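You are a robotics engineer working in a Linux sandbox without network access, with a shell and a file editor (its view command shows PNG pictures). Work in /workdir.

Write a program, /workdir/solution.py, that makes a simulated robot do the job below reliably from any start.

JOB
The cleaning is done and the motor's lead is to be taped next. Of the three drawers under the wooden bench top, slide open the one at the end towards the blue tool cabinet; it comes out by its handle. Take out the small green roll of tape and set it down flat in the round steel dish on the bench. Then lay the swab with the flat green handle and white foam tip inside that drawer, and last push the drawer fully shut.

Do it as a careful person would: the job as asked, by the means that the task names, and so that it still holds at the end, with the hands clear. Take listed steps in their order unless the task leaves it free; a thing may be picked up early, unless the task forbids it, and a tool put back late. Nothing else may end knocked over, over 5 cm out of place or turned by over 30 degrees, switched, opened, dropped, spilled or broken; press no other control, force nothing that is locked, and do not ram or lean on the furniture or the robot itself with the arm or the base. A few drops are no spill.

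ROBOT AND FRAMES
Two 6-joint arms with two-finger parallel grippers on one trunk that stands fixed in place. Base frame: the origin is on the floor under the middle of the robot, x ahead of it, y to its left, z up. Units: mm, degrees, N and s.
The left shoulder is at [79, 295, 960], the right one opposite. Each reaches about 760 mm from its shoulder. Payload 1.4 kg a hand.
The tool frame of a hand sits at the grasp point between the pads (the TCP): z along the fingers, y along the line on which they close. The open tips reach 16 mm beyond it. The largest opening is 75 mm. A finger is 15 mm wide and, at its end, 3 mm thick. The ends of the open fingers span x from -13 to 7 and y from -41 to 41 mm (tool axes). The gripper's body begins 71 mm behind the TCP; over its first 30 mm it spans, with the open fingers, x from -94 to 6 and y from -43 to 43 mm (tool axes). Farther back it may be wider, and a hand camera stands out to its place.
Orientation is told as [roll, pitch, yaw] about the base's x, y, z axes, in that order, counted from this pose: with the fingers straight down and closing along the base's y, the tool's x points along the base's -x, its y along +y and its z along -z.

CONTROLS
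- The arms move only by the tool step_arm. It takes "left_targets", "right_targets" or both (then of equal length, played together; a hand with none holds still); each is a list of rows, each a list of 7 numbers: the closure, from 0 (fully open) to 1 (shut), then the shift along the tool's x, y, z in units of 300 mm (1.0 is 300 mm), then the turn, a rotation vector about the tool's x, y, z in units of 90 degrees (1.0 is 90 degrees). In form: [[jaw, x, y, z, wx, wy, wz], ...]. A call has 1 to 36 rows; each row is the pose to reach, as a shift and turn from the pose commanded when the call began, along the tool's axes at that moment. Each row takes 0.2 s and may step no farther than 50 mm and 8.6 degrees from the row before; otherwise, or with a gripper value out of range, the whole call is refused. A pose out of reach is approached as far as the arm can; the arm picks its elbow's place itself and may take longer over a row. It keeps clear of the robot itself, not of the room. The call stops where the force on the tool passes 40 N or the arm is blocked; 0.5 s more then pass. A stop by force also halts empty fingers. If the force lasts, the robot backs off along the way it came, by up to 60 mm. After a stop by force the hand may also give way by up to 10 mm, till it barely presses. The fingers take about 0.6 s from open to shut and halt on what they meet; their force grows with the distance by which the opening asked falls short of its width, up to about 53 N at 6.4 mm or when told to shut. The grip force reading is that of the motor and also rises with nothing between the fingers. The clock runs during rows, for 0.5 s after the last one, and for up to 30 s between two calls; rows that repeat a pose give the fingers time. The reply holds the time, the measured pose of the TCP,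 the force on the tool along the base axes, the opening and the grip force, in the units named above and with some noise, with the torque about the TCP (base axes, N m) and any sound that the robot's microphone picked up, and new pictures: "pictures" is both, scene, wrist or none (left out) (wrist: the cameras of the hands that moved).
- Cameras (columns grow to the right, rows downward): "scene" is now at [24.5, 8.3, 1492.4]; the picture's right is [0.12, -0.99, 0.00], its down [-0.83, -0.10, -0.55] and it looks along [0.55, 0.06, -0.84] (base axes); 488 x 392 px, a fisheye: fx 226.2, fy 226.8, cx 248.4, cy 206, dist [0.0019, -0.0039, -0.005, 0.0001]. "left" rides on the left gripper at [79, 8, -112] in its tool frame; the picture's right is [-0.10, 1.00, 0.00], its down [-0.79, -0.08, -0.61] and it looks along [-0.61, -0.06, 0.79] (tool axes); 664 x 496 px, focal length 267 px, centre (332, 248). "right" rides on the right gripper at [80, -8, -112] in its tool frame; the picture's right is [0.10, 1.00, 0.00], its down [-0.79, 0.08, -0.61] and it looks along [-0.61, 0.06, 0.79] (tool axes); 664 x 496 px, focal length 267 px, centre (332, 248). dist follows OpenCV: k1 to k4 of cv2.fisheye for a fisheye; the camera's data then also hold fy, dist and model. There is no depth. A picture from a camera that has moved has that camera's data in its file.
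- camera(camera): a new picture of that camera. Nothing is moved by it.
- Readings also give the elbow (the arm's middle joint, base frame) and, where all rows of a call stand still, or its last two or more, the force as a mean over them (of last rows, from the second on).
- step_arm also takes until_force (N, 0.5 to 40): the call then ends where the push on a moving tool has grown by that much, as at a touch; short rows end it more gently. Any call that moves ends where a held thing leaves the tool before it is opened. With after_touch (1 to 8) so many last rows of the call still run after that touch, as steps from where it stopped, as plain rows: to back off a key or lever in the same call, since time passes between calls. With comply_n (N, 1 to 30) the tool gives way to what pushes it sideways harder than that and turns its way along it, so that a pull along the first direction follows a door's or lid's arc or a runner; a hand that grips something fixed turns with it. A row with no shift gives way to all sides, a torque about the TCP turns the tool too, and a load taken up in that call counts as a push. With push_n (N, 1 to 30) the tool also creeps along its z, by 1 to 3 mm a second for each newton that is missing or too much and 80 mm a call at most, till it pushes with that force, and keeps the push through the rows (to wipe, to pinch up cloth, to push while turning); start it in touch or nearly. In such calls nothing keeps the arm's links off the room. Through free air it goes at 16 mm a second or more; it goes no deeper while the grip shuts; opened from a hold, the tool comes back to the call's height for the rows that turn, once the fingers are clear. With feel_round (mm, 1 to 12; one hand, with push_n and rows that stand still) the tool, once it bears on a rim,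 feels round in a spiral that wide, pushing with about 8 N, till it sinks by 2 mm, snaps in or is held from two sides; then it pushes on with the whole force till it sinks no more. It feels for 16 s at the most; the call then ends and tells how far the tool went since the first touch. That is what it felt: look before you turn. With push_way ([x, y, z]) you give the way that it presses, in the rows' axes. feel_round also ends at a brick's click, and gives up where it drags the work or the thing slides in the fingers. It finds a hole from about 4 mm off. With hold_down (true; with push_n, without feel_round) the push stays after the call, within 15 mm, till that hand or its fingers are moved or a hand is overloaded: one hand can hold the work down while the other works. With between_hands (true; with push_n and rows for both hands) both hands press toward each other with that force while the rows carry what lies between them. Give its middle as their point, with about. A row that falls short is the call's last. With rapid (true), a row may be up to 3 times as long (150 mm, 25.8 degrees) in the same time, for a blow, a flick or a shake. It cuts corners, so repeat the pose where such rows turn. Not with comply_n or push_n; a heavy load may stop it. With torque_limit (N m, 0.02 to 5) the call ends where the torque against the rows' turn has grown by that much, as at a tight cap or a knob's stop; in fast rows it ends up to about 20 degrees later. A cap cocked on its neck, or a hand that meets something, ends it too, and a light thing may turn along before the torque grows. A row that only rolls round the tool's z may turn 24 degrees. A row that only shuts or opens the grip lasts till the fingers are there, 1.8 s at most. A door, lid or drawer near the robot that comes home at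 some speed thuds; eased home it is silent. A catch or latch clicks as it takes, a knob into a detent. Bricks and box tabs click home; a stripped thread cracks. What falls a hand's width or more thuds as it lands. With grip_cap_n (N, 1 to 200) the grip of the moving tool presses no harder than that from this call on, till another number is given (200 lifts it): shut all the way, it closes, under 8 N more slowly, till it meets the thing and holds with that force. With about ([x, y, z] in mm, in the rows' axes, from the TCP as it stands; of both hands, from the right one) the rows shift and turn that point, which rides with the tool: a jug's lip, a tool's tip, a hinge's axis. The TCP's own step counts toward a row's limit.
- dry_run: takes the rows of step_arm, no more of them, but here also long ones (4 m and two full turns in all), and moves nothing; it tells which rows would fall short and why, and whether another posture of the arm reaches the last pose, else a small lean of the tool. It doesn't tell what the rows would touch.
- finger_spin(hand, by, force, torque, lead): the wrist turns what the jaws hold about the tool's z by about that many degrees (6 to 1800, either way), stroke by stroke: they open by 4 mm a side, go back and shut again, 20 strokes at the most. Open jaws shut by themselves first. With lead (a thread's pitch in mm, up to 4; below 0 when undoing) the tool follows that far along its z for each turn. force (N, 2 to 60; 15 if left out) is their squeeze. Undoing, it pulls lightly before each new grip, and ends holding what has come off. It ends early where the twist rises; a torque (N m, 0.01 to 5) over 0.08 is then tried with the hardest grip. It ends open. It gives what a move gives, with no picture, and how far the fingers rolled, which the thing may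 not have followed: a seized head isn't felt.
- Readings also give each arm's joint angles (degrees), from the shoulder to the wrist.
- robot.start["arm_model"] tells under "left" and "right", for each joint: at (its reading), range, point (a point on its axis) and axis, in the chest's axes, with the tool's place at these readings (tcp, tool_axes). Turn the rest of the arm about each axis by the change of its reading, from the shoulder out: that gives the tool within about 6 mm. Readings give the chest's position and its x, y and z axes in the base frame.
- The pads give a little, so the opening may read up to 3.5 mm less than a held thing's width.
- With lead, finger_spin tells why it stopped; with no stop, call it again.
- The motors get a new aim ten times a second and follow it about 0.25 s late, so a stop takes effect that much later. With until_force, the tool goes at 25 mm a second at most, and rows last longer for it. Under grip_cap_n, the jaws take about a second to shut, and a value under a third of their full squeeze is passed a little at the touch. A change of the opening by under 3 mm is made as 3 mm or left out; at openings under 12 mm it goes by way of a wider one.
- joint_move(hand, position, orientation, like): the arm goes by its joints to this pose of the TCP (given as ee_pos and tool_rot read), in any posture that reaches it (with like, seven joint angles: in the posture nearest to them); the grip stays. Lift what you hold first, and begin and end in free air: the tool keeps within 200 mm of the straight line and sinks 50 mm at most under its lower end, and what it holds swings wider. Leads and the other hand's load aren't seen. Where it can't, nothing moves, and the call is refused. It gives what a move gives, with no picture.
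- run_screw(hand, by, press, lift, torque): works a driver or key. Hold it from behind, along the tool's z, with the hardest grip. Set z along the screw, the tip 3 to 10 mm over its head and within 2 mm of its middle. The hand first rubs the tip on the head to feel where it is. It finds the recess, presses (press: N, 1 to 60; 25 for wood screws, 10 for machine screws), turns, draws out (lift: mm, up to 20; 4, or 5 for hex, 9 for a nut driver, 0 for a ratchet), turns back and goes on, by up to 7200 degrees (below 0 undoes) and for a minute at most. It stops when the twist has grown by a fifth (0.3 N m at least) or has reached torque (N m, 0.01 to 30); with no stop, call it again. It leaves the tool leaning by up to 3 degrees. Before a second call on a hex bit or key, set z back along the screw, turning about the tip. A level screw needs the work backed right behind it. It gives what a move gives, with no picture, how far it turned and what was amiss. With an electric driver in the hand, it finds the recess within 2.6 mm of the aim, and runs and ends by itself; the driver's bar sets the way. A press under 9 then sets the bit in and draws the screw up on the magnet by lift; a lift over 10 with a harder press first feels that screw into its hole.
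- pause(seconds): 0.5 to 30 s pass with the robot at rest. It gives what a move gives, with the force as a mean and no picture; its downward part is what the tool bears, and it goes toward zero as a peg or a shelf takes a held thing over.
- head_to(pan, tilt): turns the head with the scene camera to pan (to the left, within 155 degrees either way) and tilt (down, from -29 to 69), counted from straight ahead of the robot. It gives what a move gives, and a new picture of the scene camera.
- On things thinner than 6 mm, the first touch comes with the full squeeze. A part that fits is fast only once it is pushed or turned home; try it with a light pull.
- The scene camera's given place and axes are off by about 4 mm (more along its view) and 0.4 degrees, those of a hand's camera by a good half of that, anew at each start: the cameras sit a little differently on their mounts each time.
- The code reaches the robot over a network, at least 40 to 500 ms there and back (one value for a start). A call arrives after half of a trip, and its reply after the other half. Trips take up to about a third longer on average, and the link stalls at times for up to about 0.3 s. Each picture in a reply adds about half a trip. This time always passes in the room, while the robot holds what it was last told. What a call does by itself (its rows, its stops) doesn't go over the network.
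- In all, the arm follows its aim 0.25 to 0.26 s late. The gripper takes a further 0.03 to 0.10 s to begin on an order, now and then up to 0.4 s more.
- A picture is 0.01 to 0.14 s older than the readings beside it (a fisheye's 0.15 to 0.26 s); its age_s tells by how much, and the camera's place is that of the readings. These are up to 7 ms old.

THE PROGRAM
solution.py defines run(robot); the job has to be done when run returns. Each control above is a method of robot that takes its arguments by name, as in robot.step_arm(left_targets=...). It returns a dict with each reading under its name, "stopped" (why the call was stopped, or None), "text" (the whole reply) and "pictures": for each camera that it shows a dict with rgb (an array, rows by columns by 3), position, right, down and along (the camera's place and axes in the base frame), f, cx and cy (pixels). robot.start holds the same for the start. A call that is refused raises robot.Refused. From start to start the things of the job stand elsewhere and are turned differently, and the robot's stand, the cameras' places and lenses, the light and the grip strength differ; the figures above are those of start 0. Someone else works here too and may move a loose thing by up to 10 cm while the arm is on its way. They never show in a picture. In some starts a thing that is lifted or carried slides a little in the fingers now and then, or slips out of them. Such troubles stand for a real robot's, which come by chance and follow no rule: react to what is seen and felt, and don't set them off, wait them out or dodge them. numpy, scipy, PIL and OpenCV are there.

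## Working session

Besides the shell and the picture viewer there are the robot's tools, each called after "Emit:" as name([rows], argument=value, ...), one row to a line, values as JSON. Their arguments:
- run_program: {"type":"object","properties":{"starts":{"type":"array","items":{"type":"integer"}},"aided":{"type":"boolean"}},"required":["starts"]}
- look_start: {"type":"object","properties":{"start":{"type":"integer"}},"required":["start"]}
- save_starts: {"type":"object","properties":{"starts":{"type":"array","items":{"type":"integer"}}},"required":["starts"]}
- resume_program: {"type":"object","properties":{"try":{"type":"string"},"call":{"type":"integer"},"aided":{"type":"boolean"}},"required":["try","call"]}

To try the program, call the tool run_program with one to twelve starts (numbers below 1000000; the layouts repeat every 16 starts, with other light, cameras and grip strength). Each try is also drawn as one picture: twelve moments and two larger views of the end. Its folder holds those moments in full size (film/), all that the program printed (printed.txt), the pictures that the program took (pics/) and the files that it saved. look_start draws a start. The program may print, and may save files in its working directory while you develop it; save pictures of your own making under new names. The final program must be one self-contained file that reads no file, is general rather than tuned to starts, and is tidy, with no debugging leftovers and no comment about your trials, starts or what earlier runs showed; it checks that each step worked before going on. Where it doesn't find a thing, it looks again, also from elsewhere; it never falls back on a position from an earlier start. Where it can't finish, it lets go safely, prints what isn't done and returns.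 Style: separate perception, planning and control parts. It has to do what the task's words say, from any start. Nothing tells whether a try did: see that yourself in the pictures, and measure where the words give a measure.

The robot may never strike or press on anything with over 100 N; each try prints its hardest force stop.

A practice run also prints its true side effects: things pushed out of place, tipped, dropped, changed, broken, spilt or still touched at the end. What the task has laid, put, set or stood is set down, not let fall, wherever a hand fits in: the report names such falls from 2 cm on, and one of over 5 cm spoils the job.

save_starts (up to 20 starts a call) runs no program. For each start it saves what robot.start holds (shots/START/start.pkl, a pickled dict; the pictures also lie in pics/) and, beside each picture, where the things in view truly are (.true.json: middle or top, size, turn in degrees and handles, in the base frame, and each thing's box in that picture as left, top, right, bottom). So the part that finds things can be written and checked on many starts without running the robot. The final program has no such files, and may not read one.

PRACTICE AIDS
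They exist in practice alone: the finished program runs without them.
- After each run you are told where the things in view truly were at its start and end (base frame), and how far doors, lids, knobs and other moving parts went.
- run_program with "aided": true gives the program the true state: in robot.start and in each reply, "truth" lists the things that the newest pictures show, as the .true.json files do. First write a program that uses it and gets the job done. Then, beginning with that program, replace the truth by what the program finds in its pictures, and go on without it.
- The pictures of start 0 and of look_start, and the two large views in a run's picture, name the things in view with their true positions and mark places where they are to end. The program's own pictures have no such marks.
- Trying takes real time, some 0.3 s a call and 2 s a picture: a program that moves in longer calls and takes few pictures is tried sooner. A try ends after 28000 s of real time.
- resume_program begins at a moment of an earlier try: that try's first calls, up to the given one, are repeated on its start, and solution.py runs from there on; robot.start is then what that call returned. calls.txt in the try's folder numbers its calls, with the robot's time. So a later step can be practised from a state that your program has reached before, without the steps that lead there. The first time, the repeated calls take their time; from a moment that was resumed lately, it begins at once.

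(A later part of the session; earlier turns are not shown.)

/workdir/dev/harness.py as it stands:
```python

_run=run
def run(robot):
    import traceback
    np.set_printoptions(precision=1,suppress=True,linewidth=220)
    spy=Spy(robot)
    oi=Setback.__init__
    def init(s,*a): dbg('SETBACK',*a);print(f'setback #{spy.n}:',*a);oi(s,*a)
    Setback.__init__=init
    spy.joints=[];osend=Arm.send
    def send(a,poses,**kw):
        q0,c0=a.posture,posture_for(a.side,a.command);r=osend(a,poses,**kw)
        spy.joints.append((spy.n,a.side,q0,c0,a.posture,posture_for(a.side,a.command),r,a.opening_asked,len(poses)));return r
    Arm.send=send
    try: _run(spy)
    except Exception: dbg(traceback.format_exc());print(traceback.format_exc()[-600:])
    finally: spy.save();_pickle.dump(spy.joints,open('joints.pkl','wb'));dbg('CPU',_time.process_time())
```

```bash
cd /workdir; ls; wc -l src/*.py; cat dev/build.sh; cat dev/show.sh; ls runs | tail -20
```

```text
dev
m0.png
m1.png
pics
runs
shots
solution.py
src
start0
v.png
v2.png
v_dish.png
v_handle.png
v_swab.png
v_tape.png
   300 src/10_base.py
   734 src/20_perception.py
   653 src/30_plan.py
   180 src/50_control.py
   468 src/60_job.py
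  2335 total
#!/bin/bash
cd /workdir; cat src/*.py dev/spy.py dev/harness.py > solution.py; (cat src/*.py; echo; echo 'def dbg(*a): pass'; echo 'PARKED={s:parked(s) for s in SIDES}') > dev/sol.py
#!/bin/bash
# usage: show.sh run [from] [to]   (truth lines only where they change)
f=/workdir/runs/$1/dbg.txt
awk -v a=${2:-0} -v b=${3:-9999} '/^#/{n=substr($1,2)+0} /^     T/{k=$2 $3; if($2=="drawer")k="d"; if(last[k]==$0)next; last[k]=$0} n>=a&&n<=b' $f | sed "s/{'grip_cap_n': 30.0}/CAP/; s/(the readings are from.*//; s/joint_move.*/joint_move/; s/, / /g; s/insulating //; s/steel parts //; s/foam //" | cut -c1-200
022_start133
022_start134
022_start138
022_start140
022_start142
022_start143
022_start167
023_start129
024_start119
024_start129
024_start133
024_start134
024_start138
024_start144
024_start147
024_start148
024_start152
024_start153
024_start155
024_start159
```

```bash
cd /workdir; cat src/10_base.py src/20_perception.py
```

```text
"""Open the bench drawer nearest the blue cabinet, put its green tape in the steel dish,
lay the green swab in the drawer and shut it.

Parts: geometry, robot model, perception, planning, control and the job itself.
Lengths are in mm and angles in degrees, in the robot's base frame unless noted.
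"""
from contextlib import suppress
from copy import copy
from dataclasses import dataclass, field, replace
from functools import cached_property
from itertools import product, takewhile
from typing import Callable

import cv2
import numpy as np
from scipy import ndimage, optimize
from scipy.spatial.transform import Rotation

# ======================================================================================
# The furniture and the things of the job
# ======================================================================================
# Bench frame: the origin lies under the middle of the shut drawer's handle, u runs along
# the bench's front to the right of someone facing it, and v runs into the bench.

BENCH_TOP, BENCH_UNDERSIDE = 800.0, 760.0
BENCH_LENGTH, BENCH_DEPTH = 1400.0, 700.0
BENCH_EDGE = 20.0            # v of the top's front edge
BENCH_CLEAR_DEPTH = 440.0    # v beyond which tall equipment stands
DRAWER_PITCH = 421.0         # from one drawer's middle to the next
DRAWER_FRONT, DRAWER_PANEL = 36.5, 17.5
DRAWER_HALF, DRAWER_INNER_HALF = 208.0, 196.0
DRAWER_BOTTOM, DRAWER_FLOOR, DRAWER_RIM = 625.0, 667.5, 756.0
BENCH_CLUTTER_HEIGHT, DRAWER_CLUTTER_HEIGHT, ROLL_HEIGHT = 32.0, 62.0, 28.0
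HANDLE_Z, HANDLE_HALF, HANDLE_RADIUS = 705.0, 66.0, 5.5
LABEL_Z, LABEL_HALF, FRONT_LOW = 737.5, (41.0, 10.0), 659.5

TAPE_RADIUS, TAPE_CORE, TAPE_HEIGHT = 31.0, 20.0, 19.0
DISH_RADIUS, DISH_FLOOR_RADIUS, DISH_HEIGHT, DISH_FLOOR = 55.0, 49.0, 27.0, 2.0
SWAB_HALF, SWAB_NECK = 61.5, 31.5      # from its middle to its ends and to its foam tip
SWAB_WIDTH, SWAB_HEIGHT = 12.0, 10.0   # of its handle
FOAM_WIDTH, FOAM_HEIGHT = 20.0, 14.0

SIDES = ("left", "right")
UP = np.array([0.0, 0.0, 1.0])


class Setback(Exception):
    """A step did not work out."""


# ======================================================================================
# Geometry
# ======================================================================================

def unit(vector):
    vector = np.asarray(vector, float)
    return vector / np.linalg.norm(vector, axis=-1, keepdims=True)


def turn(axis, angle):
    """Rotation matrices about the x, y or z axis; angle may be an array."""
    angle = np.radians(np.asarray(angle, float))
    i = "xyz".index(axis)
    j, k = (i + 1) % 3, (i + 2) % 3
    matrix = np.zeros(angle.shape + (3, 3))
    matrix[..., i, i] = 1
    matrix[..., j, j] = matrix[..., k, k] = np.cos(angle)
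    matrix[..., k, j] = np.sin(angle)
    matrix[..., j, k] = -np.sin(angle)
    return matrix


def direction(heading):
    """The level unit vector with this heading."""
    return turn("z", heading)[..., 0]


def heading_of(vector):
    return np.degrees(np.arctan2(vector[..., 1], vector[..., 0]))


def wrap(angle, period=360.0):
    return (angle + period / 2) % period - period / 2


def rotation_vector(matrix):
    return Rotation.from_matrix(matrix).as_rotvec(degrees=True)


def rotation_matrix(vector):
    return Rotation.from_rotvec(vector, degrees=True).as_matrix()


FINGERS_DOWN = np.diag([-1.0, 1.0, -1.0])


def tool_axes(heading, tilt, bank=0.0):
    """Fingers tilted from straight down towards the heading; unless banked, they close on a level line."""
    return turn("z", heading) @ turn("x", bank) @ turn("y", -np.asarray(tilt, float)) @ FINGERS_DOWN


@dataclass(frozen=True)
class Pose:
    position: np.ndarray
    axes: np.ndarray

    def shifted(self, shift):
        return Pose(self.position + shift, self.axes)

    def place(self, points):
        """Points of this frame in the base frame."""
        return self.position + np.asarray(points, float) @ self.axes.T

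    def relative_to(self, frame):
        return Pose((self.position - frame.position) @ frame.axes, frame.axes.T @ self.axes)

    def backed(self, distance):
        return self.shifted(-distance * self.axes[:, 2])

    def towards(self, other, fractions):
        """Positions and axes on the straight way to another pose."""
        fractions = np.asarray(fractions, float)[:, None]
        spin = rotation_vector(self.axes.T @ other.axes)
        return (self.position + fractions * (other.position - self.position),
                self.axes @ rotation_matrix(fractions * spin))

    def gap(self, other):
        """Distance and angle to another pose."""
        return (np.linalg.norm(other.position - self.position),
                np.linalg.norm(rotation_vector(self.axes.T @ other.axes)))


@dataclass(frozen=True)
class Bench:
    """Where the bench stands, told by the drawer of the job."""
    origin: np.ndarray
    heading: float      # of v
    end: int = 1        # the drawer is at the right (1) or the left (-1) end

    @property
    def axes(self):
        return turn("z", self.heading - 90.0)

    @property
    def inward(self):
        return direction(self.heading)

    @property
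    def span(self):
        """u of the top's left and right ends."""
        middle = -self.end * DRAWER_PITCH
        return middle - BENCH_LENGTH / 2, middle + BENCH_LENGTH / 2

    def to_base(self, points):
        return np.asarray(points, float) @ self.axes.T + self.origin

    def to_bench(self, points):
        return (np.asarray(points, float) - self.origin) @ self.axes

    def handle(self, opened):
        return self.to_base([0.0, -opened, HANDLE_Z])


# ======================================================================================
# Robot model
# ======================================================================================
# A posture is [azimuth, shoulder, elbow, wrist pitch, wrist yaw, roll], with the same
# senses for both arms.

SHOULDER = {"left": np.array([60.0, 300.0, 960.0]), "right": np.array([60.0, -300.0, 960.0])}
SHOULDER_OFFSET, UPPER_ARM, ELBOW_OFFSET, FOREARM, WRIST_LINK = 20.0, 264.0, 60.0, 245.0, 74.0
WRIST_TO_TCP = np.array([44.0, 0.0, 166.3])
POSTURE_MIN = np.array([-146.0, -86.0, 2.0, -86.0, -86.0, -116.0])
POSTURE_MAX = np.array([146.0, 116.0, 173.0, 86.0, 86.0, 116.0])
FULL_OPENING, FINGERTIP = 75.0, 16.0
CAMERA_AT, CAMERA_AXIS = np.array([79.0, 0.0, -112.0]), np.array([-0.61, 0.0, 0.79])
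PLATE = (np.array([-90.0, -445.0, 782.0]), np.array([176.0, 445.0, 872.0]))
MAST_AT, MAST_RADIUS, STAND_RADIUS = np.array([-30.0, 0.0]), 45.0, 70.0


def arm_frames(side, postures):
    """Joint centres, TCP and tool axes for postures (N, 6)."""
    azimuth, shoulder, elbow, pitch, yaw, roll = np.atleast_2d(postures).T
    radial = direction(azimuth)

    def along(angle):
        angle = np.radians(angle)[:, None]
        return np.sin(angle) * radial + np.cos(angle) * UP

    lean = shoulder + elbow + pitch
    joints = {"shoulder": SHOULDER[side] + SHOULDER_OFFSET * radial}
    joints["elbow"] = joints["shoulder"] + UPPER_ARM * along(shoulder)
    joints["crook"] = joints["elbow"] + ELBOW_OFFSET * along(shoulder + elbow - 90)
    joints["pitch"] = joints["crook"] + FOREARM * along(shoulder + elbow)
    joints["wrist"] = joints["pitch"] + WRIST_LINK * along(lean)
    joints["motor"] = joints["wrist"] + 55.0 * along(lean - 90)
    axes = turn("z", azimuth) @ turn("y", lean) @ turn("x", -yaw) @ turn("z", roll)
    return joints, joints["wrist"] + axes @ WRIST_TO_TCP, axes


def pose_at(side, posture):
    _, positions, axes = arm_frames(side, posture)
    return Pose(positions[0], axes[0])


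def upper_limits(postures):
    """The straighter the elbow, the less far the wrist bends down."""
    limits = np.broadcast_to(POSTURE_MAX, np.shape(postures)).copy()
    limits[..., 3] = np.minimum(limits[..., 3], 68.0 + 0.22 * np.asarray(postures)[..., 2])
    return limits


def solve_postures(side, positions, axes):
    """Postures for TCP poses, and the room left to the limits (below 0: out of reach)."""
    positions = np.atleast_2d(positions)
    axes = np.broadcast_to(axes, (len(positions), 3, 3))
    wrist = positions - axes @ WRIST_TO_TCP - SHOULDER[side]
    azimuth = heading_of(wrist)
    local = turn("z", -azimuth) @ axes
    yaw = np.degrees(np.arcsin(np.clip(local[:, 1, 2], -1, 1)))
    lean = np.degrees(np.arctan2(local[:, 0, 2], local[:, 2, 2]))
    rest = turn("x", yaw) @ turn("y", -lean) @ local
    roll = heading_of(rest[:, :, 0])
    out = (np.hypot(wrist[:, 0], wrist[:, 1]) - SHOULDER_OFFSET
           - WRIST_LINK * np.sin(np.radians(lean)))
    up = wrist[:, 2] - WRIST_LINK * np.cos(np.radians(lean))
    span, lower = np.hypot(out, up), np.hypot(FOREARM, ELBOW_OFFSET)
    bend = np.arccos(np.clip((span**2 - UPPER_ARM**2 - lower**2) / (2 * UPPER_ARM * lower), -1, 1))
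    shoulder = np.degrees(np.arctan2(out, up)
                          - np.arctan2(lower * np.sin(bend), UPPER_ARM + lower * np.cos(bend)))
    elbow = np.degrees(bend + np.arctan2(ELBOW_OFFSET, FOREARM))
    postures = np.stack([azimuth, shoulder, elbow, wrap(lean - shoulder - elbow), yaw, roll], 1)
    to_limits = np.minimum(postures - POSTURE_MIN, upper_limits(postures) - postures).min(1)
    return postures, np.minimum(2.0 * to_limits, UPPER_ARM + lower - span)


def posture_for(side, pose):
    return solve_postures(side, pose.position, pose.axes)[0][0]


def room_at(side, pose):
    return solve_postures(side, pose.position, pose.axes)[1][0]


def bounded(postures, least_elbow=21.0):
    """Within the joints' ranges, and with the elbow not quite straight."""
    least = POSTURE_MIN - 1
    least[2] = least_elbow
    postures = np.maximum(postures, least)
    return np.minimum(postures, upper_limits(postures) + 1)


def finger_balls(opening):
    """Balls (x, y, z, radius) in the tool frame along the edges of both fingers."""
    balls = []
    for rise in (2, 7, 13, 19, 26, 34, 44, 58, 74):
        thickness = 3.0 + 0.28 * rise
        radius = 1.5 + 0.04 * rise
        front, back = 6.0 - radius, -5.0 - 0.9 * rise + radius
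        outline = ((front, radius), (front, thickness - radius), (back, radius),
                   ((front + back) / 2, 0.7 * thickness - radius))
        balls += [(x, sign * (opening / 2 + y), FINGERTIP - rise, radius)
                  for x, y in outline for sign in (-1, 1)]
    return np.array(balls)


def hand_balls(side):
    """Balls in the tool frame for the gripper's body and its camera."""
    camera_y = 8.0 if side == "left" else -8.0
    balls = [(x, y, -86.0, 18.0) for x in (-78, -44, -10) for y in (-32, 0, 32)]
    balls += [(-44.0, 0.0, z, 34.0) for z in (-112, -138)]
    balls += [(x, camera_y, -122.0, 11.0) for x in (5, 25, 45, 62)]
    balls += [(80.0, camera_y, -114.0, 17.0)]
    return np.array(balls)


def arm_balls(joints):
    """Centres (N, M, 3) and radii of balls along the links; the upper arm comes first."""
    links = (("shoulder", "elbow", 6, 38.0), ("crook", "pitch", 7, 34.0),
             ("pitch", "motor", 2, 40.0), ("wrist", "motor", 2, 34.0))
    centres, radii = [], []
    for start, end, count, radius in links:
        share = np.linspace(0, 1, count)[:, None]
        centres.append(joints[start][:, None] * (1 - share) + joints[end][:, None] * share)
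        radii += [radius] * count
    return np.concatenate(centres, 1), np.array(radii)


def place_balls(balls, positions, axes):
    return positions[:, None] + balls[:, :3] @ np.swapaxes(axes, 1, 2), balls[:, 3]


def body_balls(side, posture, opening=FULL_OPENING):
    """All balls of one arm in one posture."""
    joints, position, axes = arm_frames(side, posture)
    links, link_radii = arm_balls(joints)
    tool = np.vstack([hand_balls(side), finger_balls(opening)])
    hand, hand_radii = place_balls(tool, position, axes)
    return np.vstack([links[0], hand[0]]), np.concatenate([link_radii, hand_radii])



# ======================================================================================
# Perception: pictures
# ======================================================================================
# Colours are kept as logarithms, so that shade and exposure change only the first of them.

LIGHT, WARMTH, GREEN = range(3)


def ramp(values, low, high):
    return np.clip((values - low) / (high - low), 0, 1)


def soft(values, scale):
    return values / (np.abs(values) + scale)


def log_colours(rgb):
    red, green, blue = np.moveaxis(np.log(cv2.GaussianBlur(np.float32(rgb), (0, 0), 0.7) + 8), -1, 0)
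    return np.dstack([(red + green + blue) / 3, red - blue, green - (red + blue) / 2])


def colour_cast(pictures):
    """The tint of the grey walls and floor, which fill most of the pictures."""
    lit = [log_colours(picture["rgb"])[(picture["rgb"].min(-1) > 40) & (picture["rgb"].max(-1) < 235)]
           for picture in pictures]
    return np.median(np.concatenate(lit), 0) * [0, 1, 1]


class View:
    """A picture with its camera. Colours are NaN where the room is not seen."""

    def __init__(self, picture, cast=0.0):
        self.position = np.array(picture["position"], float)
        axes = np.array([picture["right"], picture["down"], picture["along"]], float).T
        self.axes = Rotation.from_matrix(axes).as_matrix()
        self.focal = np.array([picture["f"], picture.get("fy", picture["f"])])
        self.centre = np.array([picture["cx"], picture["cy"]])
        self.distortion = picture["dist"] if picture.get("model") == "fisheye" else None
        self.colours = np.float32(log_colours(picture["rgb"]) - cast)
        if self.distortion is not None:
            rows, columns = np.indices(self.colours.shape[:2])
            self.colours[np.hypot(columns - self.centre[0], rows - self.centre[1])
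                         > 0.48 * self.colours.shape[1]] = np.nan

    def stretch(self, angle):
        return 1 + sum(k * angle**(2 * i + 2) for i, k in enumerate(self.distortion))

    def project(self, points):
        local = (points - self.position) @ self.axes
        if self.distortion is None:
            return local[..., :2] / np.maximum(local[..., 2:], 1.0) * self.focal + self.centre
        aside = np.maximum(np.linalg.norm(local[..., :2], axis=-1, keepdims=True), 1e-9)
        angle = np.arctan2(aside, local[..., 2:])
        return local[..., :2] / aside * angle * self.stretch(angle) * self.focal + self.centre

    def ray(self, pixel):
        offset = (np.asarray(pixel, float) - self.centre) / self.focal
        if self.distortion is None:
            return self.axes @ unit([*offset, 1.0])
        bent = max(np.linalg.norm(offset), 1e-9)
        angle = bent / self.stretch(bent)
        return self.axes @ [*(offset / bent * np.sin(angle)), np.cos(angle)]

    def sample(self, pixels):
        flat = np.float32(pixels).reshape(-1, 2)
        padded = np.vstack([flat, np.zeros((-len(flat) % 1024, 2), np.float32)]).reshape(-1, 1024, 2)
        colours = cv2.remap(self.colours, padded, None, cv2.INTER_LINEAR, borderValue=(np.nan,) * 3)
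< truncated lines 370-739 >
...g, their outward directions in the picture, and
# a rule that tells how much a pixel looks like that part of the thing. The poses found
# are where the hand has to be read to meet the thing, whatever the arm's own errors.

FREEDOMS, DROOP_LEVER = 9, 260.0


def outward(pixels):
    """Unit normals of a closed line of pixels."""
    normals = unit((np.roll(pixels, -1, 0) - np.roll(pixels, 1, 0))[:, ::-1] * [1, -1] + 1e-9)
    return normals * np.sign(np.sum(normals * (pixels - pixels.mean(0))))


def silhouette(view, pose, solid, count):
    """Points on the outline of a convex body, closer together where it bends."""
    pixels = view.project(pose.place(solid))
    corners = cv2.convexHull(np.float32(pixels), returnPoints=False)[:, 0]
    corners = np.append(corners, corners[0])
    edges = np.diff(pixels[corners], axis=0)
    lengths = np.linalg.norm(edges, axis=1)
    weights = np.append(0, np.cumsum(lengths * np.where(lengths < 0.1 * lengths.sum(), 3.0, 1.0)))
    marks = np.linspace(0, weights[-1], count, endpoint=False)
    points = np.stack([np.interp(marks, weights, axis) for axis in solid[corners].T], 1)
    normals = unit(edges[np.searchsorted(weights, marks, "right") - 1, ::-1] * [1, -1] + 1e-9)
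    return points, normals * np.sign(np.sum(normals * view.project(pose.place(points))
                                            - normals * pixels.mean(0)))


def straight_edge(view, pose, middle, half, outside, count):
    points = middle + np.outer(np.linspace(-1, 1, count + 2)[1:-1], half)
    start, end, beyond = view.project(pose.place([points[0], points[-1], points[0] + outside]))
    normal = unit((end - start)[::-1] * [1, -1] + 1e-9)
    return points, np.tile(normal * np.sign(normal @ (beyond - start)), (count, 1))


def colours_across(view, pixels, normals):
    """The colours just inside and just outside an edge."""
    return view.sample(pixels - 1.5 * normals), view.sample(pixels + 1.5 * normals)


def greenness(colours):
    """By how much green outdoes both red and blue, which holds even in a glare."""
    return colours[..., GREEN] - np.abs(colours[..., WARMTH]) / 2


def tape_outline(view, pose):
    """Both edges of the green top face, and the foot and sides of the wall."""
    rings = [circle(TAPE_RADIUS, TAPE_HEIGHT / 2), circle(TAPE_CORE, TAPE_HEIGHT / 2, 24)]
    wall, wall_normals = silhouette(view, pose, TAPE_SOLID, 48)
    low = wall[:, 2] < TAPE_HEIGHT / 2 - 1
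    normals = np.vstack([sign * outward(view.project(pose.place(ring)))
                         for ring, sign in zip(rings, (1, -1))] + [wall_normals[low]])

    def likeness(pixels):
        inner, outer = colours_across(view, pixels, normals)
        darker_wall = (inner - outer)[..., LIGHT] * ramp(outer[..., GREEN], 0.02, 0.12)
        step = np.maximum(greenness(inner) - greenness(outer), 0.5 * darker_wall)
        return soft(step, 0.15) * ramp(inner[..., GREEN], 0.02, 0.1)
    return np.vstack(rings + [wall[low]]), normals, likeness


def swab_outline(view, pose):
    """The green handle and the white foam tip, as far as the nearer does not hide the other."""
    points, normals = map(np.vstack, zip(silhouette(view, pose, SWAB_HANDLE_SOLID, 80),
                                         silhouette(view, pose, SWAB_FOAM_SOLID, 40)))
    pixels, is_foam = view.project(pose.place(points)), np.arange(len(points)) >= 80
    near = is_foam == ((view.position - pose.position) @ pose.axes[:, 0] > SWAB_NECK)
    shows = near | (((pixels[:, None] - pixels[near]) * normals[near]).sum(-1).max(1) > 1.0)
    points, normals, is_foam = points[shows], normals[shows], is_foam[shows]

    def likeness(pixels):
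        inner, outer = colours_across(view, pixels, normals)
        step = inner - outer
        whiter = np.maximum(soft(-step[..., WARMTH], 0.1), soft(-step[..., GREEN], 0.1))
        foam = (0.65 * whiter + 0.35 * soft(step[..., LIGHT], 0.2)) * ramp(inner[..., GREEN], 0.2, 0.1)
        return np.where(is_foam, foam, soft(greenness(inner) - greenness(outer), 0.12))
    return points, normals, likeness


def dish_outline(view, pose):
    """The rim, inside which the steel is greyer than the wood around the dish."""
    rim = circle(DISH_RADIUS, DISH_HEIGHT, 72)
    normals = outward(view.project(pose.place(rim)))
    rings = np.vstack([circle(size * DISH_RADIUS) for size in (1.5, 2.0, 2.5)])
    around = view.sample(view.project(pose.place(rings)))[:, WARMTH]
    wood = np.nanpercentile(around, 70) if np.isfinite(around).any() else np.nan

    def likeness(pixels):
        inner, outer = colours_across(view, pixels, normals)
        step = inner - outer
        return ((0.75 * soft(-step[..., WARMTH], 0.1) + 0.35 * soft(np.abs(step[..., LIGHT]), 0.2))
                * ramp(wood - inner[..., WARMTH], 0.03, 0.15))
    return rim, normals, likeness


def front_outline(view, pose):
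    """The steel bar, the white label and the lower edge of the drawer's dark blue front."""
    across, _, up = np.eye(3)
    flank = HANDLE_RADIUS * unit(np.cross(across, (view.position - pose.position) @ pose.axes))
    label, (half_width, half_height) = np.array([0.0, DRAWER_FRONT, LABEL_Z - HANDLE_Z]), LABEL_HALF
    edges = [([0.0, DRAWER_FRONT, FRONT_LOW - HANDLE_Z], 110.0 * across, up, 20)]
    for sign in (-1, 1):
        edges += [(sign * flank, 52.0 * across, sign * flank, 14),
                  (label + sign * half_height * up, half_width * across, sign * up, 14),
                  (label + sign * half_width * across, half_height * up, sign * across, 8)]
    points, normals = map(np.vstack, zip(*(straight_edge(view, pose, *edge) for edge in edges)))

    def likeness(pixels):
        inner, outer = colours_across(view, pixels, normals)
        step = inner - outer
        return 0.7 * soft(step[..., LIGHT], 0.3) + 0.5 * soft(step[..., WARMTH], 0.15)
    return points, normals, likeness


def fingers_outline(view, tool):
    """The inner and outer edges of the open fingers, against whatever lies behind them."""
    flanks = (([-25.0, 38.3, -6.0], [-13.0, 1.05, -14.0], -1), ([6.0, 49.0, -21.0], [0.0, 3.6, -9.0], 1))
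    edges = [(np.multiply(middle, [1, sign, 1]), np.multiply(half, [1, sign, 1]), [0, sign * outside, 0], 16)
             for middle, half, outside in flanks for sign in (-1, 1)]
    points, normals = map(np.vstack, zip(*(straight_edge(view, tool, *edge) for edge in edges)))

    def likeness(pixels):
        step = np.abs(np.subtract(*colours_across(view, pixels, normals)))
        return 0.7 * soft(step[..., LIGHT], 0.4) + 0.5 * soft(step[..., WARMTH], 0.2)
    return points, normals, likeness


def rough_matches(view, outline, pose_of, reach):
    """The best of the outlines of some likely poses, each tried at shifts across the picture."""
    guess = pose_of(np.zeros(FREEDOMS))
    pixel = max((guess.position - view.position) @ view.axes[:, 2], 80.0) / view.focal[0]
    steps = 3.0 * np.arange(-int(reach / pixel / 3), int(reach / pixel / 3) + 1)
    shifts = np.stack(np.meshgrid(steps, steps), -1).reshape(-1, 2)
    remoteness = np.linalg.norm(shifts, axis=1) * pixel / reach
    shifts, remoteness = shifts[remoteness <= 1], remoteness[remoteness <= 1]
    matches = []
    for values in np.random.default_rng(0).normal(size=(48, FREEDOMS)) * np.linspace(0, 1, 48)[:, None]**0.25:
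        pose = pose_of(values)
        points, _, likeness = outline(view, pose)
        pixels = (view.project(pose.place(points)) - view.project(pose.position)
                  + view.project(guess.position) + shifts[:, None])
        score = np.nan_to_num(likeness(pixels)).mean(1) - 0.04 * remoteness**2
        matches.append((score.max(), values, points, pixels[score.argmax()]))
    return [optimize.least_squares(
        lambda tried: np.append(0.3 * (view.project(pose_of(tried).place(points)) - pixels), tried),
        values, max_nfev=5).x for _, values, points, pixels in sorted(matches, key=lambda match: -match[0])[:4]]


def refine_match(view, outline, pose_of, values):
    """Draws an outline to the edges near it: its merit, the share that agrees, and the values."""
    for span in (8.0, 5.0, 3.5, 2.5):
        points, normals, likeness = outline(view, pose_of(values))
        pixels = view.project(pose_of(values).place(points))
        offsets = np.arange(-span, span + 0.1, 0.25)
        scores = likeness(pixels + offsets[:, None, None] * normals)
        seen = np.isfinite(scores).all(0)
        scores = np.nan_to_num(scores) - 0.03 * (offsets[:, None] / span)**2
        found = pixels + offsets[scores.argmax(0), None] * normals
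        good = seen & (scores.max(0) > 0.3)
        if good.sum() < 10:
            return -1.0, 0.0, values

        def misses(tried):
            return ((view.project(pose_of(tried).place(points)) - found) * normals).sum(1)

        values = optimize.least_squares(
            lambda tried: np.append(0.4 * span * np.arctan(misses(tried)[good] / (0.5 * span)), tried),
            values, max_nfev=10).x
    agrees = good & (np.abs(misses(values)) < 1.5)
    count = max(seen.sum(), 0.4 * len(seen))
    return scores.max(0)[agrees].sum() / count - 0.004 * values @ values, agrees.sum() / count, values


def fit_outline(view, outline, pose_of, reach, least_share=0.5):
    """The values that fit the picture, or None; pose_of makes a pose of values of unit spread."""
    merit, agreeing, values = max((refine_match(view, outline, pose_of, values)
                                   for values in rough_matches(view, outline, pose_of, reach)),
                                  key=lambda match: match[0])
    dbg("   fit", outline.__name__, merit, agreeing, values)
    return values if agreeing > least_share else None


def camera_error(picture, tool):
    """By how much a hand's camera is told to sit amiss, in the tool's axes, as its open fingers show."""
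    def pose_of(values):
        return tool.shifted(tool.axes @ values[:3] * 2.3)

    values = fit_outline(View(picture), fingers_outline, pose_of, 9.0, 0.6)
    return np.zeros(3) if values is None else pose_of(values).relative_to(tool).position


@dataclass(frozen=True)
class Sighting:
    """Where a thing lies for one hand, and the turn by which that hand is read askew."""
    pose: Pose
    skew: np.ndarray = field(default_factory=lambda: np.eye(3))

    def as_seen_from(self, tool):
        return Pose(tool.position + self.skew @ (self.pose.position - tool.position), self.skew @ self.pose.axes)


def sight(view, tool, outline, expected, doubt=1.0, spin=0.0, lean=0.0):
    """A new sighting of a thing near an expected one, or None.

    The hand droops about a point behind it. The thing may lie aside, spun or leaning."""
    guess = expected.as_seen_from(tool)
    pivot = tool.position - DROOP_LEVER * tool.axes[:, 2] * [1, 1, 0]

    def droop(values):
        return rotation_matrix(doubt * 3.5 * values[:3])

    def pose_of(values):
        moved = guess.position + doubt * values[3:6] * [12.0, 12.0, 4.0 + 0.5 * lean]
        return Pose(pivot + droop(values) @ (moved - pivot),
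                    droop(values) @ guess.axes @ rotation_matrix(doubt * values[6:] * [lean, lean, spin]))

    values = fit_outline(view, outline, pose_of, 45.0 * doubt, 0.5 + 0.01 * lean)
    if values is None:
        return None
    found, skew = pose_of(values), droop(values) @ expected.skew
    return Sighting(Pose(tool.position + skew.T @ (found.position - tool.position), skew.T @ found.axes), skew)


def sight_held(view, tool, outline, hold):
    """How a thing sits between the pads, which let it slide and turn only along them, or None."""
    def pose_of(values):
        return Pose(tool.place(hold.position * [1, 0, 1] + values[:3] * [5.0, 1.2, 5.0]),
                    tool.axes @ rotation_matrix(values[3:6] * [2.5, 8.0, 2.5]) @ hold.axes)

    values = fit_outline(view, outline, pose_of, 14.0)
    return None if values is None else pose_of(values).relative_to(tool)


def search_dish(view, tool, expected):
    """Looks for the dish at its expected place and then in a ring around it."""
    for shift in (np.zeros(3), *circle(75.0, count=7)):
        seen = sight(view, tool, dish_outline, replace(expected, pose=expected.pose.shifted(shift)))
        seen = seen and sight(view, tool, dish_outline, seen, doubt=0.4)
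        if seen and -20.0 < seen.pose.position[2] - BENCH_TOP < 50.0:
            return seen
    return None


def tape_in_dish(view, tool, expected):
    """Whether the tape lies flat on the floor of the dish; None if the picture does not tell."""
    dish = sight(view, tool, dish_outline, expected, doubt=0.5)
    if dish is None:
        return None
    middle = replace(dish, pose=dish.pose.shifted((DISH_FLOOR + TAPE_HEIGHT / 2) * UP))
    tape = sight(view, tool, tape_outline, middle, doubt=0.8, lean=8.0)
    if tape is None:
        return None
    lying = tape.as_seen_from(tool).relative_to(dish.as_seen_from(tool))
    dbg("   LYING", lying.position, np.degrees(np.arccos(lying.axes[2, 2])))
    return bool(np.hypot(*lying.position[:2]) < DISH_RADIUS - TAPE_RADIUS
                and lying.axes[2, 2] > np.cos(np.radians(12.0)))


# ======================================================================================
# Perception: the two loose things
# ======================================================================================

@dataclass(frozen=True, eq=False)
class Thing:
    name: str
    match: Callable          # finds it in a top view
    least_match: float
    seen_at: float           # height at which it shows in a top view
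    outline: Callable        # finds it close up
    spin: float              # doubt about its heading
    marks: np.ndarray        # points of it that a hand's camera should see
    balls: np.ndarray        # what it fills
    rest: float              # height of its origin as it lies
    width: float             # between the pads
    widest: float            # the same at its widest
    opening: float           # of the fingers that come for it
    gripped_at: np.ndarray   # its origin in the tool frame
    least_tilt: float        # of the tool that holds it
    most_slant: float        # of itself when it is set down
    is_round: bool

    @property
    def headroom(self):
        """The rise of the tool at which the fingertips are clear of it."""
        return 2 * self.rest + 15.0


TAPE = Thing(
    "tape", tape_match, 0.55, 15.0, tape_outline, 0.0, circle(TAPE_RADIUS, TAPE_HEIGHT / 2, 10),
    np.vstack([np.c_[circle(TAPE_RADIUS - 5, z, 12), np.full(12, 5.0)] for z in (-4.5, 4.5)]),
    TAPE_HEIGHT / 2, 2 * TAPE_RADIUS, 2 * TAPE_RADIUS, FULL_OPENING, np.array([-2.0, 0.0, 9.0]), -30.0, 30.0, True)
SWAB = Thing(
    "swab", swab_match, 0.75, 7.0, swab_outline, 5.0,
    np.outer(np.linspace(-50, 50, 5), [1, 0, 0]) + 4 * UP,
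    np.array([(x, y, 0.0, 6.0) for x in np.linspace(6 - SWAB_HALF, SWAB_HALF - 6, 9) for y in (-4, 4)]),
    6.0, SWAB_WIDTH, FOAM_WIDTH, 44.0, np.array([0.0, 0.0, 11.0]), -20.0, 10.0, False)
```

```bash
cd /workdir; sed -n 60,440p src/20_perception.py
```

```text
        if self.distortion is None:
            return self.axes @ unit([*offset, 1.0])
        bent = max(np.linalg.norm(offset), 1e-9)
        angle = bent / self.stretch(bent)
        return self.axes @ [*(offset / bent * np.sin(angle)), np.cos(angle)]

    def sample(self, pixels):
        flat = np.float32(pixels).reshape(-1, 2)
        padded = np.vstack([flat, np.zeros((-len(flat) % 1024, 2), np.float32)]).reshape(-1, 1024, 2)
        colours = cv2.remap(self.colours, padded, None, cv2.INTER_LINEAR, borderValue=(np.nan,) * 3)
        return colours.reshape(-1, 3)[:len(flat)].reshape(pixels.shape[:-1] + (3,))

    def hide(self, bodies, margin=3):
        """Blanks what lies behind convex bodies, each given by points in space."""
        mask = np.zeros(self.colours.shape[:2], np.uint8)
        for points in bodies:
            pixels = np.clip(self.project(points), -5000, 5000)
            cv2.fillConvexPoly(mask, cv2.convexHull(np.int32(np.round(pixels))), 1)
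        self.colours[ndimage.binary_dilation(mask, iterations=margin)] = np.nan
        return self

    def hide_horizon(self):
        """Blanks what a hand's camera sees at too flat an angle to tell its place."""
        pixels = np.dstack(np.indices(self.colours.shape[:2])[::-1])
        rays = unit(np.dstack([(pixels - self.centre) / self.focal, np.ones(pixels.shape[:2])]))
        self.colours[rays @ self.axes[2] > -0.55] = np.nan
        return self


def box_corners(low, high):
    return np.array(list(product(*zip(low, high))), float)


def circle(radius, height=0.0, count=48):
    return radius * direction(np.arange(count) * 360.0 / count) + height * UP


def bevelled_bar(start, end, width, height, bevel):
    low, high = np.array([start, -width / 2, -height / 2]), np.array([end, width / 2, height / 2])
    return np.vstack([box_corners(low + cut, high - cut) for cut in bevel * (1 - np.eye(3))])


TAPE_SOLID = np.vstack([circle(TAPE_RADIUS, sign * TAPE_HEIGHT / 2) for sign in (-1, 1)])
SWAB_HANDLE_SOLID = bevelled_bar(-SWAB_HALF, SWAB_NECK, SWAB_WIDTH, SWAB_HEIGHT, 1.8)
SWAB_FOAM_SOLID = bevelled_bar(SWAB_NECK, SWAB_HALF, FOAM_WIDTH, FOAM_HEIGHT, 2.5) + UP


def scene_view(picture, cast, postures, shift=0.0):
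    """A view of the head's camera, without the robot's own parts; the shift corrects its place."""
    view = View(picture, cast)
    bodies = [box_corners((x, y, 850.0), (x + 80.0, y + 85.0, PLATE[1][2]))
              for x in (-80.0, 0.0, 80.0) for y in np.arange(-425.0, 425.0, 85.0)]
    for side in SIDES:
        for centre, radius in zip(*body_balls(side, postures[side])):
            bodies.append(centre + circle(1.2 * radius + 6.0, count=10) @ view.axes.T)
    view.hide(bodies, margin=2)
    view.position += shift
    return view


def hand_view(picture, pose, opening, load=None):
    """A view of a hand's camera, without the gripper and what it holds."""
    fingers = finger_balls(opening)
    parts = [fingers[sign * fingers[:, 1] > 0, :3] for sign in (-1, 1)]
    parts += [box_corners((-94, -75, -150), (6, 75, -58))] + ([] if load is None else [load])
    return View(picture).hide([pose.place(part) for part in parts], margin=7)


class TopView:
    """A level rectangle of the bench frame as seen from above, pieced together from views."""

    def __init__(self, views, bench, us, vs, height, step=3.0):
        self.bench, self.step = bench, step
        self.u, self.v = np.meshgrid(np.arange(*us, step), np.arange(*vs, step))
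        self.points = bench.to_base(np.dstack([self.u, self.v, np.full(self.u.shape, height)]))
        self.colours = np.full(self.points.shape, np.nan, np.float32)
        best = np.full(self.u.shape, -np.inf)
        for view in views:
            colours = view.sample(view.project(self.points))
            facing = unit(self.points - view.position) @ view.axes[:, 2]
            better = np.isfinite(colours[..., 0]) & (facing > best)
            self.colours[better], best[better] = colours[better], facing[better]
        self.light, self.warmth, self.green = np.moveaxis(self.colours, -1, 0)
        self.seen = np.isfinite(self.light)

    def cropped(self, box):
        part = copy(self)
        for name in ("u", "v", "points", "colours", "light", "warmth", "green", "seen"):
            setattr(part, name, getattr(self, name)[box])
        return part

    def look_up(self, image, points):
        """The values of an image like this view at points, and how far outside of it these lie."""
        cells = (self.bench.to_bench(points)[..., 1::-1] - [self.v[0, 0], self.u[0, 0]]) / self.step
        within = np.clip(np.round(cells), 0, np.array(image.shape) - 1).astype(int)
        return image[within[..., 0], within[..., 1]], self.step * np.linalg.norm(cells - within, axis=-1)

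    def mean_under(self, evidence, shape, extent, least_seen=0.55):
        """Mean of the evidence under a shape laid at each place; NaN where it is mostly unseen."""
        offsets = np.arange(-int(extent / self.step), int(extent / self.step) + 1) * self.step
        kernel = np.float32(shape(*np.meshgrid(offsets, offsets)))
        total, share = (cv2.filter2D(np.float32(image), -1, kernel / kernel.sum(),
                                     borderType=cv2.BORDER_CONSTANT)
                        for image in (np.nan_to_num(evidence), self.seen))
        return np.where(share > least_seen, total / np.maximum(share, 0.01), np.nan)

    def peak(self, score):
        """The best score and its place, as the middle of the plateau around it."""
        score = np.nan_to_num(score, nan=-1.0)
        index = np.unravel_index(score.argmax(), score.shape)
        near = radial_distance(self.points, self.points[index]) < 20.0
        weights = np.maximum(score - score[index] + 0.06, 0) * near
        return score[index], np.average(self.points.reshape(-1, 3), 0, weights.ravel())


def annulus(inner, outer):
    return lambda u, v: (np.hypot(u, v) >= inner) & (np.hypot(u, v) <= outer)


def sector(inner, outer, angle):
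    return lambda u, v: annulus(inner, outer)(u, v) & (np.abs(wrap(np.degrees(np.arctan2(v, u)) - angle)) < 45)


def strip(start, end, inner, outer, angle):
    """Both sides of a line through the origin, between distances along it and from it."""
    def shape(u, v):
        along, aside, _ = np.moveaxis(np.dstack([u, v, u]) @ turn("z", angle), -1, 0)
        return (along >= start) & (along <= end) & (np.abs(aside) >= inner) & (np.abs(aside) <= outer)
    return shape


# ======================================================================================
# Perception: the bench and the cabinet, from the head's camera
# ======================================================================================

def woodenness(top):
    return (ramp(top.warmth, 0.08, 0.2) * ramp(top.warmth, 0.8, 0.6)
            * ramp(top.light, *(np.nanmedian(top.light) - [0.9, 0.5])))


def lit_wood(top):
    return np.exp(top.light) * ramp(top.warmth, 0.0, 0.35)


def find_bench(views):
    """The bench as if the job's drawer were the right one, or None."""
    step, rim = 12.0, 60.0
    top = TopView(views, Bench(np.zeros(3), 90.0), (-1800, 1812), (-1800, 1812), BENCH_TOP, step)
    evidence = np.float32(np.nan_to_num(woodenness(top) - 0.4))
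    middle = (len(evidence) // 2,) * 2
    best = (-np.inf, None)
    for heading in range(0, 360, 2):
        upright = cv2.warpAffine(evidence, cv2.getRotationMatrix2D(middle, heading - 90, 1.0),
                                 evidence.shape)
        inner, outer = (cv2.boxFilter(upright, -1, (int((BENCH_LENGTH + grow) / step) | 1,
                                                    int((BENCH_DEPTH + grow) / step) | 1),
                                      normalize=False) for grow in (0, 2 * rim))
        score = np.where(top.v > BENCH_DEPTH / 2, inner - 1.5 * (outer - inner), -np.inf)
        index = np.unravel_index(score.argmax(), score.shape)
        if score[index] > best[0]:
            origin = [top.u[index] + DRAWER_PITCH, top.v[index] - BENCH_DEPTH / 2 - BENCH_EDGE, 0.0]
            best = score[index], Bench(turn("z", heading - 90) @ origin, float(heading))
    if best[0] * step**2 < 0.2 * BENCH_LENGTH * BENCH_DEPTH:
        return None
    return best[1]


def find_cabinet(views, bench):
    """Roughly where the largest blue piece of furniture stands, or None."""
    left, right = bench.span
    best = (1500, None)
    for view in views:
        warmth, green = view.colours[..., WARMTH], view.colours[..., GREEN]
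        blue = ndimage.binary_opening((warmth < -0.55) & (green > -0.03))
        solid = ndimage.binary_opening(ndimage.binary_closing(blue, iterations=4), iterations=7)
        labels, count = ndimage.label(solid)
        for label in range(1, count + 1):
            pixels = np.argwhere(labels == label)[:, ::-1]
            ray = view.ray(pixels.mean(0))
            place = view.position + ray * (view.position[2] - 500.0) / max(-ray[2], 0.25)
            u, v, _ = bench.to_bench(place)
            if len(pixels) > best[0] and not (left < u < right and -100 < v < BENCH_DEPTH):
                best = len(pixels), place
    return best[1]


def bench_towards(bench, place):
    """The bench told by the drawer at the end towards a place."""
    if bench.to_bench(place)[0] > np.mean(bench.span):
        return bench
    return Bench(bench.to_base([-2 * DRAWER_PITCH, 0, 0]), bench.heading, -1)


def sharpen_bench(views, bench):
    """Sets the bench frame by the top's front edge and by its end next to the drawer."""
    left, right = bench.span
    top = TopView(views, bench, (left + 60, right - 30), (BENCH_EDGE - 60, BENCH_EDGE + 60),
                  BENCH_TOP, 2.0)
    rise = np.nan_to_num(ndimage.gaussian_filter(lit_wood(top), (1.5, 5), order=(1, 0)))
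    rise = np.maximum(rise, 0) / (rise.max(0) + 0.2)
    slopes, offsets = np.meshgrid(np.arange(-0.07, 0.07, 0.002), np.arange(-40.0, 40.0, 1.0))
    us = top.u[0, ::5]
    rows = (60.0 + offsets[..., None] + slopes[..., None] * us) / top.step
    columns = np.broadcast_to(np.arange(len(us)) * 5.0, rows.shape)
    best = ndimage.map_coordinates(rise, [rows, columns], order=1).sum(-1).argmax()
    bench = replace(bench, origin=bench.to_base([0, offsets.flat[best], 0]),
                    heading=bench.heading + np.degrees(np.arctan(slopes.flat[best])))
    end = bench.span[bench.end > 0]
    top = TopView(views, bench, (end - 70, end + 70), (BENCH_EDGE + 20, 380), BENCH_TOP, 2.0)
    profile = np.ma.median(np.ma.masked_invalid(lit_wood(top)), 0).filled(np.nan)
    fall = np.nan_to_num(-bench.end * ndimage.gaussian_filter1d(profile, 2.0, order=1))
    shift = top.u[0, fall.argmax()] - end if fall.max() > 1.0 else 0.0
    return replace(bench, origin=bench.to_base([shift, 0, 0]))


def find_opening(view, bench, expected):
    """How far the drawer stands out, by the edge of its dark blue front against the floor, or None."""
    front = DRAWER_FRONT - expected
    height = FRONT_LOW if bench.to_bench(view.position)[1] < front else DRAWER_RIM
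    top = TopView([view], bench, (-170, 170), (front - 40, front + 50), height, 2.0)
    fall = -ndimage.gaussian_filter1d(top.light + 2 * np.minimum(top.warmth, 0), 2.0, axis=0, order=1)
    profile = np.where(np.isfinite(fall).mean(1) > 0.25, np.ma.median(np.ma.masked_invalid(fall), 1), 0)
    return DRAWER_FRONT + 2.0 - top.v[profile.argmax(), 0] if profile.max() > 0.06 else None


# ======================================================================================
# Perception: the things and the clutter, from the head's camera
# ======================================================================================
# A thing's pose has its origin in the middle of where it is gripped. The swab's x points
# to its foam tip. The dish's origin is under its middle.

def bench_top_view(views, bench, height):
    return TopView(views, bench, bench.span, (BENCH_EDGE, BENCH_CLEAR_DEPTH + 120), BENCH_TOP + height)


def drawer_top_view(views, bench, opened, height):
    """The drawer's floor, as far as it is pulled out from under the bench top."""
    front = DRAWER_FRONT + DRAWER_PANEL - opened
    return TopView(views, bench, (-DRAWER_INNER_HALF, DRAWER_INNER_HALF),
                   (front, max(BENCH_EDGE + 40, front + 30)), DRAWER_FLOOR + height)


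def find_dish(views, bench):
    top = bench_top_view(views, bench, DISH_HEIGHT)
    grey = ramp(top.warmth, 0.27, 0.1) * ramp(top.warmth, -0.6, -0.35)
    dull = ramp(top.green, 0.25, 0.12)
    score = (top.mean_under(np.maximum(grey * dull, 0.5 * (1 - dull)), annulus(33, DISH_RADIUS - 3), 80)
             - top.mean_under(1 - ramp(top.warmth, 0.1, 0.27), annulus(62, 78), 80, 0.35))
    merit, place = top.peak(score)
    return Pose(place - DISH_HEIGHT * UP, np.eye(3)) if merit > 0.45 else None


def green_share(top, full):
    """How green each place is, from 0 to 1; yellow does not count."""
    return ramp(top.green, 0.08, full) * ramp(top.warmth, 0.75, 0.5)


def green_patches(top):
    """Small top views around each green patch."""
    labels, _ = ndimage.label(ndimage.binary_opening(green_share(top, 0.22) > 0.5))
    margin = int(60 / top.step)
    return [top.cropped(tuple(slice(max(side.start - margin, 0), side.stop + margin) for side in box))
            for box in ndimage.find_objects(labels)]


def tape_match(top):
    green = green_share(top, 0.25)
    sides = [top.mean_under(green, sector(17, TAPE_RADIUS, angle), 50, 0.3) for angle in range(0, 360, 60)]
    score = (0.5 * np.min(sides, 0) + 0.5 * np.mean(sides, 0)
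             - 0.8 * top.mean_under(green, annulus(42, 50), 50, 0.2)
             - 0.2 * top.mean_under(green, annulus(0, 9), 50))
    merit, place = top.peak(score)
    return merit, Pose(place, np.eye(3))


def swab_match(top):
    green = green_share(top, 0.35)
    around = np.nan_to_num(top.mean_under(top.light, annulus(22, 36), 36, 0.2), nan=9.0)
    white = ramp(top.light - around, 0.0, 0.3) * ramp(top.warmth, 0.3, 0.15) * (1 - green)
    marks = np.linspace(-SWAB_HALF, SWAB_NECK, 4)
    best = (-np.inf, None)
    for angle in range(0, 360, 5):
        def under(evidence, *sizes):
            return top.mean_under(evidence, strip(*sizes, angle), 80, 0.3)
        thirds = [under(green, start, end, 0, 4.5) for start, end in zip(marks, marks[1:])]
        score = (0.5 * np.min(thirds, 0) + 0.5 * np.mean(thirds, 0)
                 - 1.5 * under(green, -SWAB_HALF, SWAB_NECK, 16, 24)
                 + 0.4 * np.nan_to_num(under(white, SWAB_NECK + 3, SWAB_HALF - 3, 0, 7)))
        if np.nan_to_num(score, nan=-1.0).max() > best[0]:
            merit, place = top.peak(score)
            best = merit, Pose(place, top.bench.axes @ turn("z", angle))
    return best


def find_likenesses(thing, views, bench, opened=0.0, strictness=1.0):
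    """Poses of all that looks like a thing, on the bench top or in the drawer; the best comes first."""
    tops = [bench_top_view(views, bench, thing.seen_at)]
    tops += [drawer_top_view(views, bench, opened, thing.seen_at)] if opened else []
    matches = [thing.match(patch) for top in tops for patch in green_patches(top)]
    return [pose.shifted((thing.rest - thing.seen_at) * UP)
            for merit, pose in sorted(matches, key=lambda match: -match[0])
            if merit > strictness * thing.least_match]


def find_thing(thing, view, bench, opened, decoys):
    """Likely poses of the tape or the swab; decoys are places of what only looks like it."""
    return [pose for pose in find_likenesses(thing, [view], bench, opened)
            if all(np.linalg.norm(pose.position - decoy) > 58.0 for decoy in decoys)]


@dataclass(frozen=True)
class Clutter:
    """Things on a level surface: the distance to them at each place, and their height."""
    top_view: TopView
    covered: np.ndarray
    height: float
    shift: np.ndarray = 0.0     # of the surface since it was seen

    @cached_property
    def distances(self):
        if not self.covered.any():
            return np.full(self.covered.shape, 1000.0)
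        return self.top_view.step * (ndimage.distance_transform_edt(~self.covered)
                                     - ndimage.distance_transform_edt(self.covered))

    def distance(self, points):
        nearest, beyond = self.top_view.look_up(self.distances, points - self.shift)
        sideways = np.where(beyond > self.top_view.step, np.hypot(np.maximum(nearest, 0), beyond), nearest)
        return column_distance(sideways, points[..., 2] - self.height)

    def is_in_sight(self, points, radius):
        """Whether the surface was seen all round these points."""
        top = self.top_view
        return top.look_up(top.step * ndimage.distance_transform_edt(top.seen), points)[0] > radius

    def without(self, points, reach):
        """Leaves out the patch around these points of a thing."""
        cleared = np.min([radial_distance(self.top_view.points, point) for point in points], 0) < reach
        return replace(self, covered=ndimage.binary_opening(self.covered & ~cleared))


def tidy(mask):
    return ndimage.binary_fill_holes(ndimage.binary_closing(
        np.pad(ndimage.binary_opening(mask), 3), iterations=2))[3:-3, 3:-3]


def bench_clutter(views, bench):
    """Whatever on the bench top does not look like the wood around it."""
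    top = bench_top_view(views, bench, 5.0)
    wood = np.nan_to_num(woodenness(top)) > 0.5
    weight = ndimage.gaussian_filter(np.float32(wood), 15.0)[..., None] + 1e-6
    usual = ndimage.gaussian_filter(np.where(wood[..., None], top.colours, 0), (15.0, 15.0, 0)) / weight
    odd = (np.abs(top.colours - usual) / [0.5, 0.2, 0.13]).max(-1) > 1
    left, right = bench.span
    inside = (top.v > BENCH_EDGE + 14) & (top.u > left + 14) & (top.u < right - 14)
    return Clutter(top, tidy(odd & inside), BENCH_TOP + BENCH_CLUTTER_HEIGHT)


def drawer_clutter(views, bench, opened):
    """What is darker than the drawer's floor or of another colour; a blue roll of masking tape is low."""
    top = drawer_top_view(views, bench, opened, 8.0)
    front = top.v[0, 0]
    inside = (np.abs(top.u) < DRAWER_INNER_HALF - 35) & (top.v > front + 25)
    middle = inside & top.seen & (top.v < front + 170)
    if not middle.any():
        return ()
    change = cv2.blur(top.colours, (3, 3)) - np.median(top.colours[middle], 0)
    dark = change[..., LIGHT] < -0.55
    odd = inside & (dark | (np.abs(change[..., WARMTH]) > 0.24) | (np.abs(change[..., GREEN]) > 0.075))
    blue = (change[..., WARMTH] < -0.12) & (change[..., GREEN] < -0.03) & ~dark
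    merit, middle = top.peak(top.mean_under(blue, annulus(42, 54), 54))
    roll = radial_distance(top.points, middle) < (78.0 if merit > 0.5 else 0.0)
    return (Clutter(top, tidy(odd & roll), DRAWER_FLOOR + ROLL_HEIGHT),
            Clutter(top, ndimage.binary_opening(tidy(odd & ~roll), iterations=3), DRAWER_FLOOR + DRAWER_CLUTTER_HEIGHT))


# ======================================================================================
# Perception: close looks, from a hand's camera
# ======================================================================================
# An outline is a set of points of a thing, their outward directions in the picture, and
# a rule that tells how much a pixel looks like that part of the thing. The poses found
```

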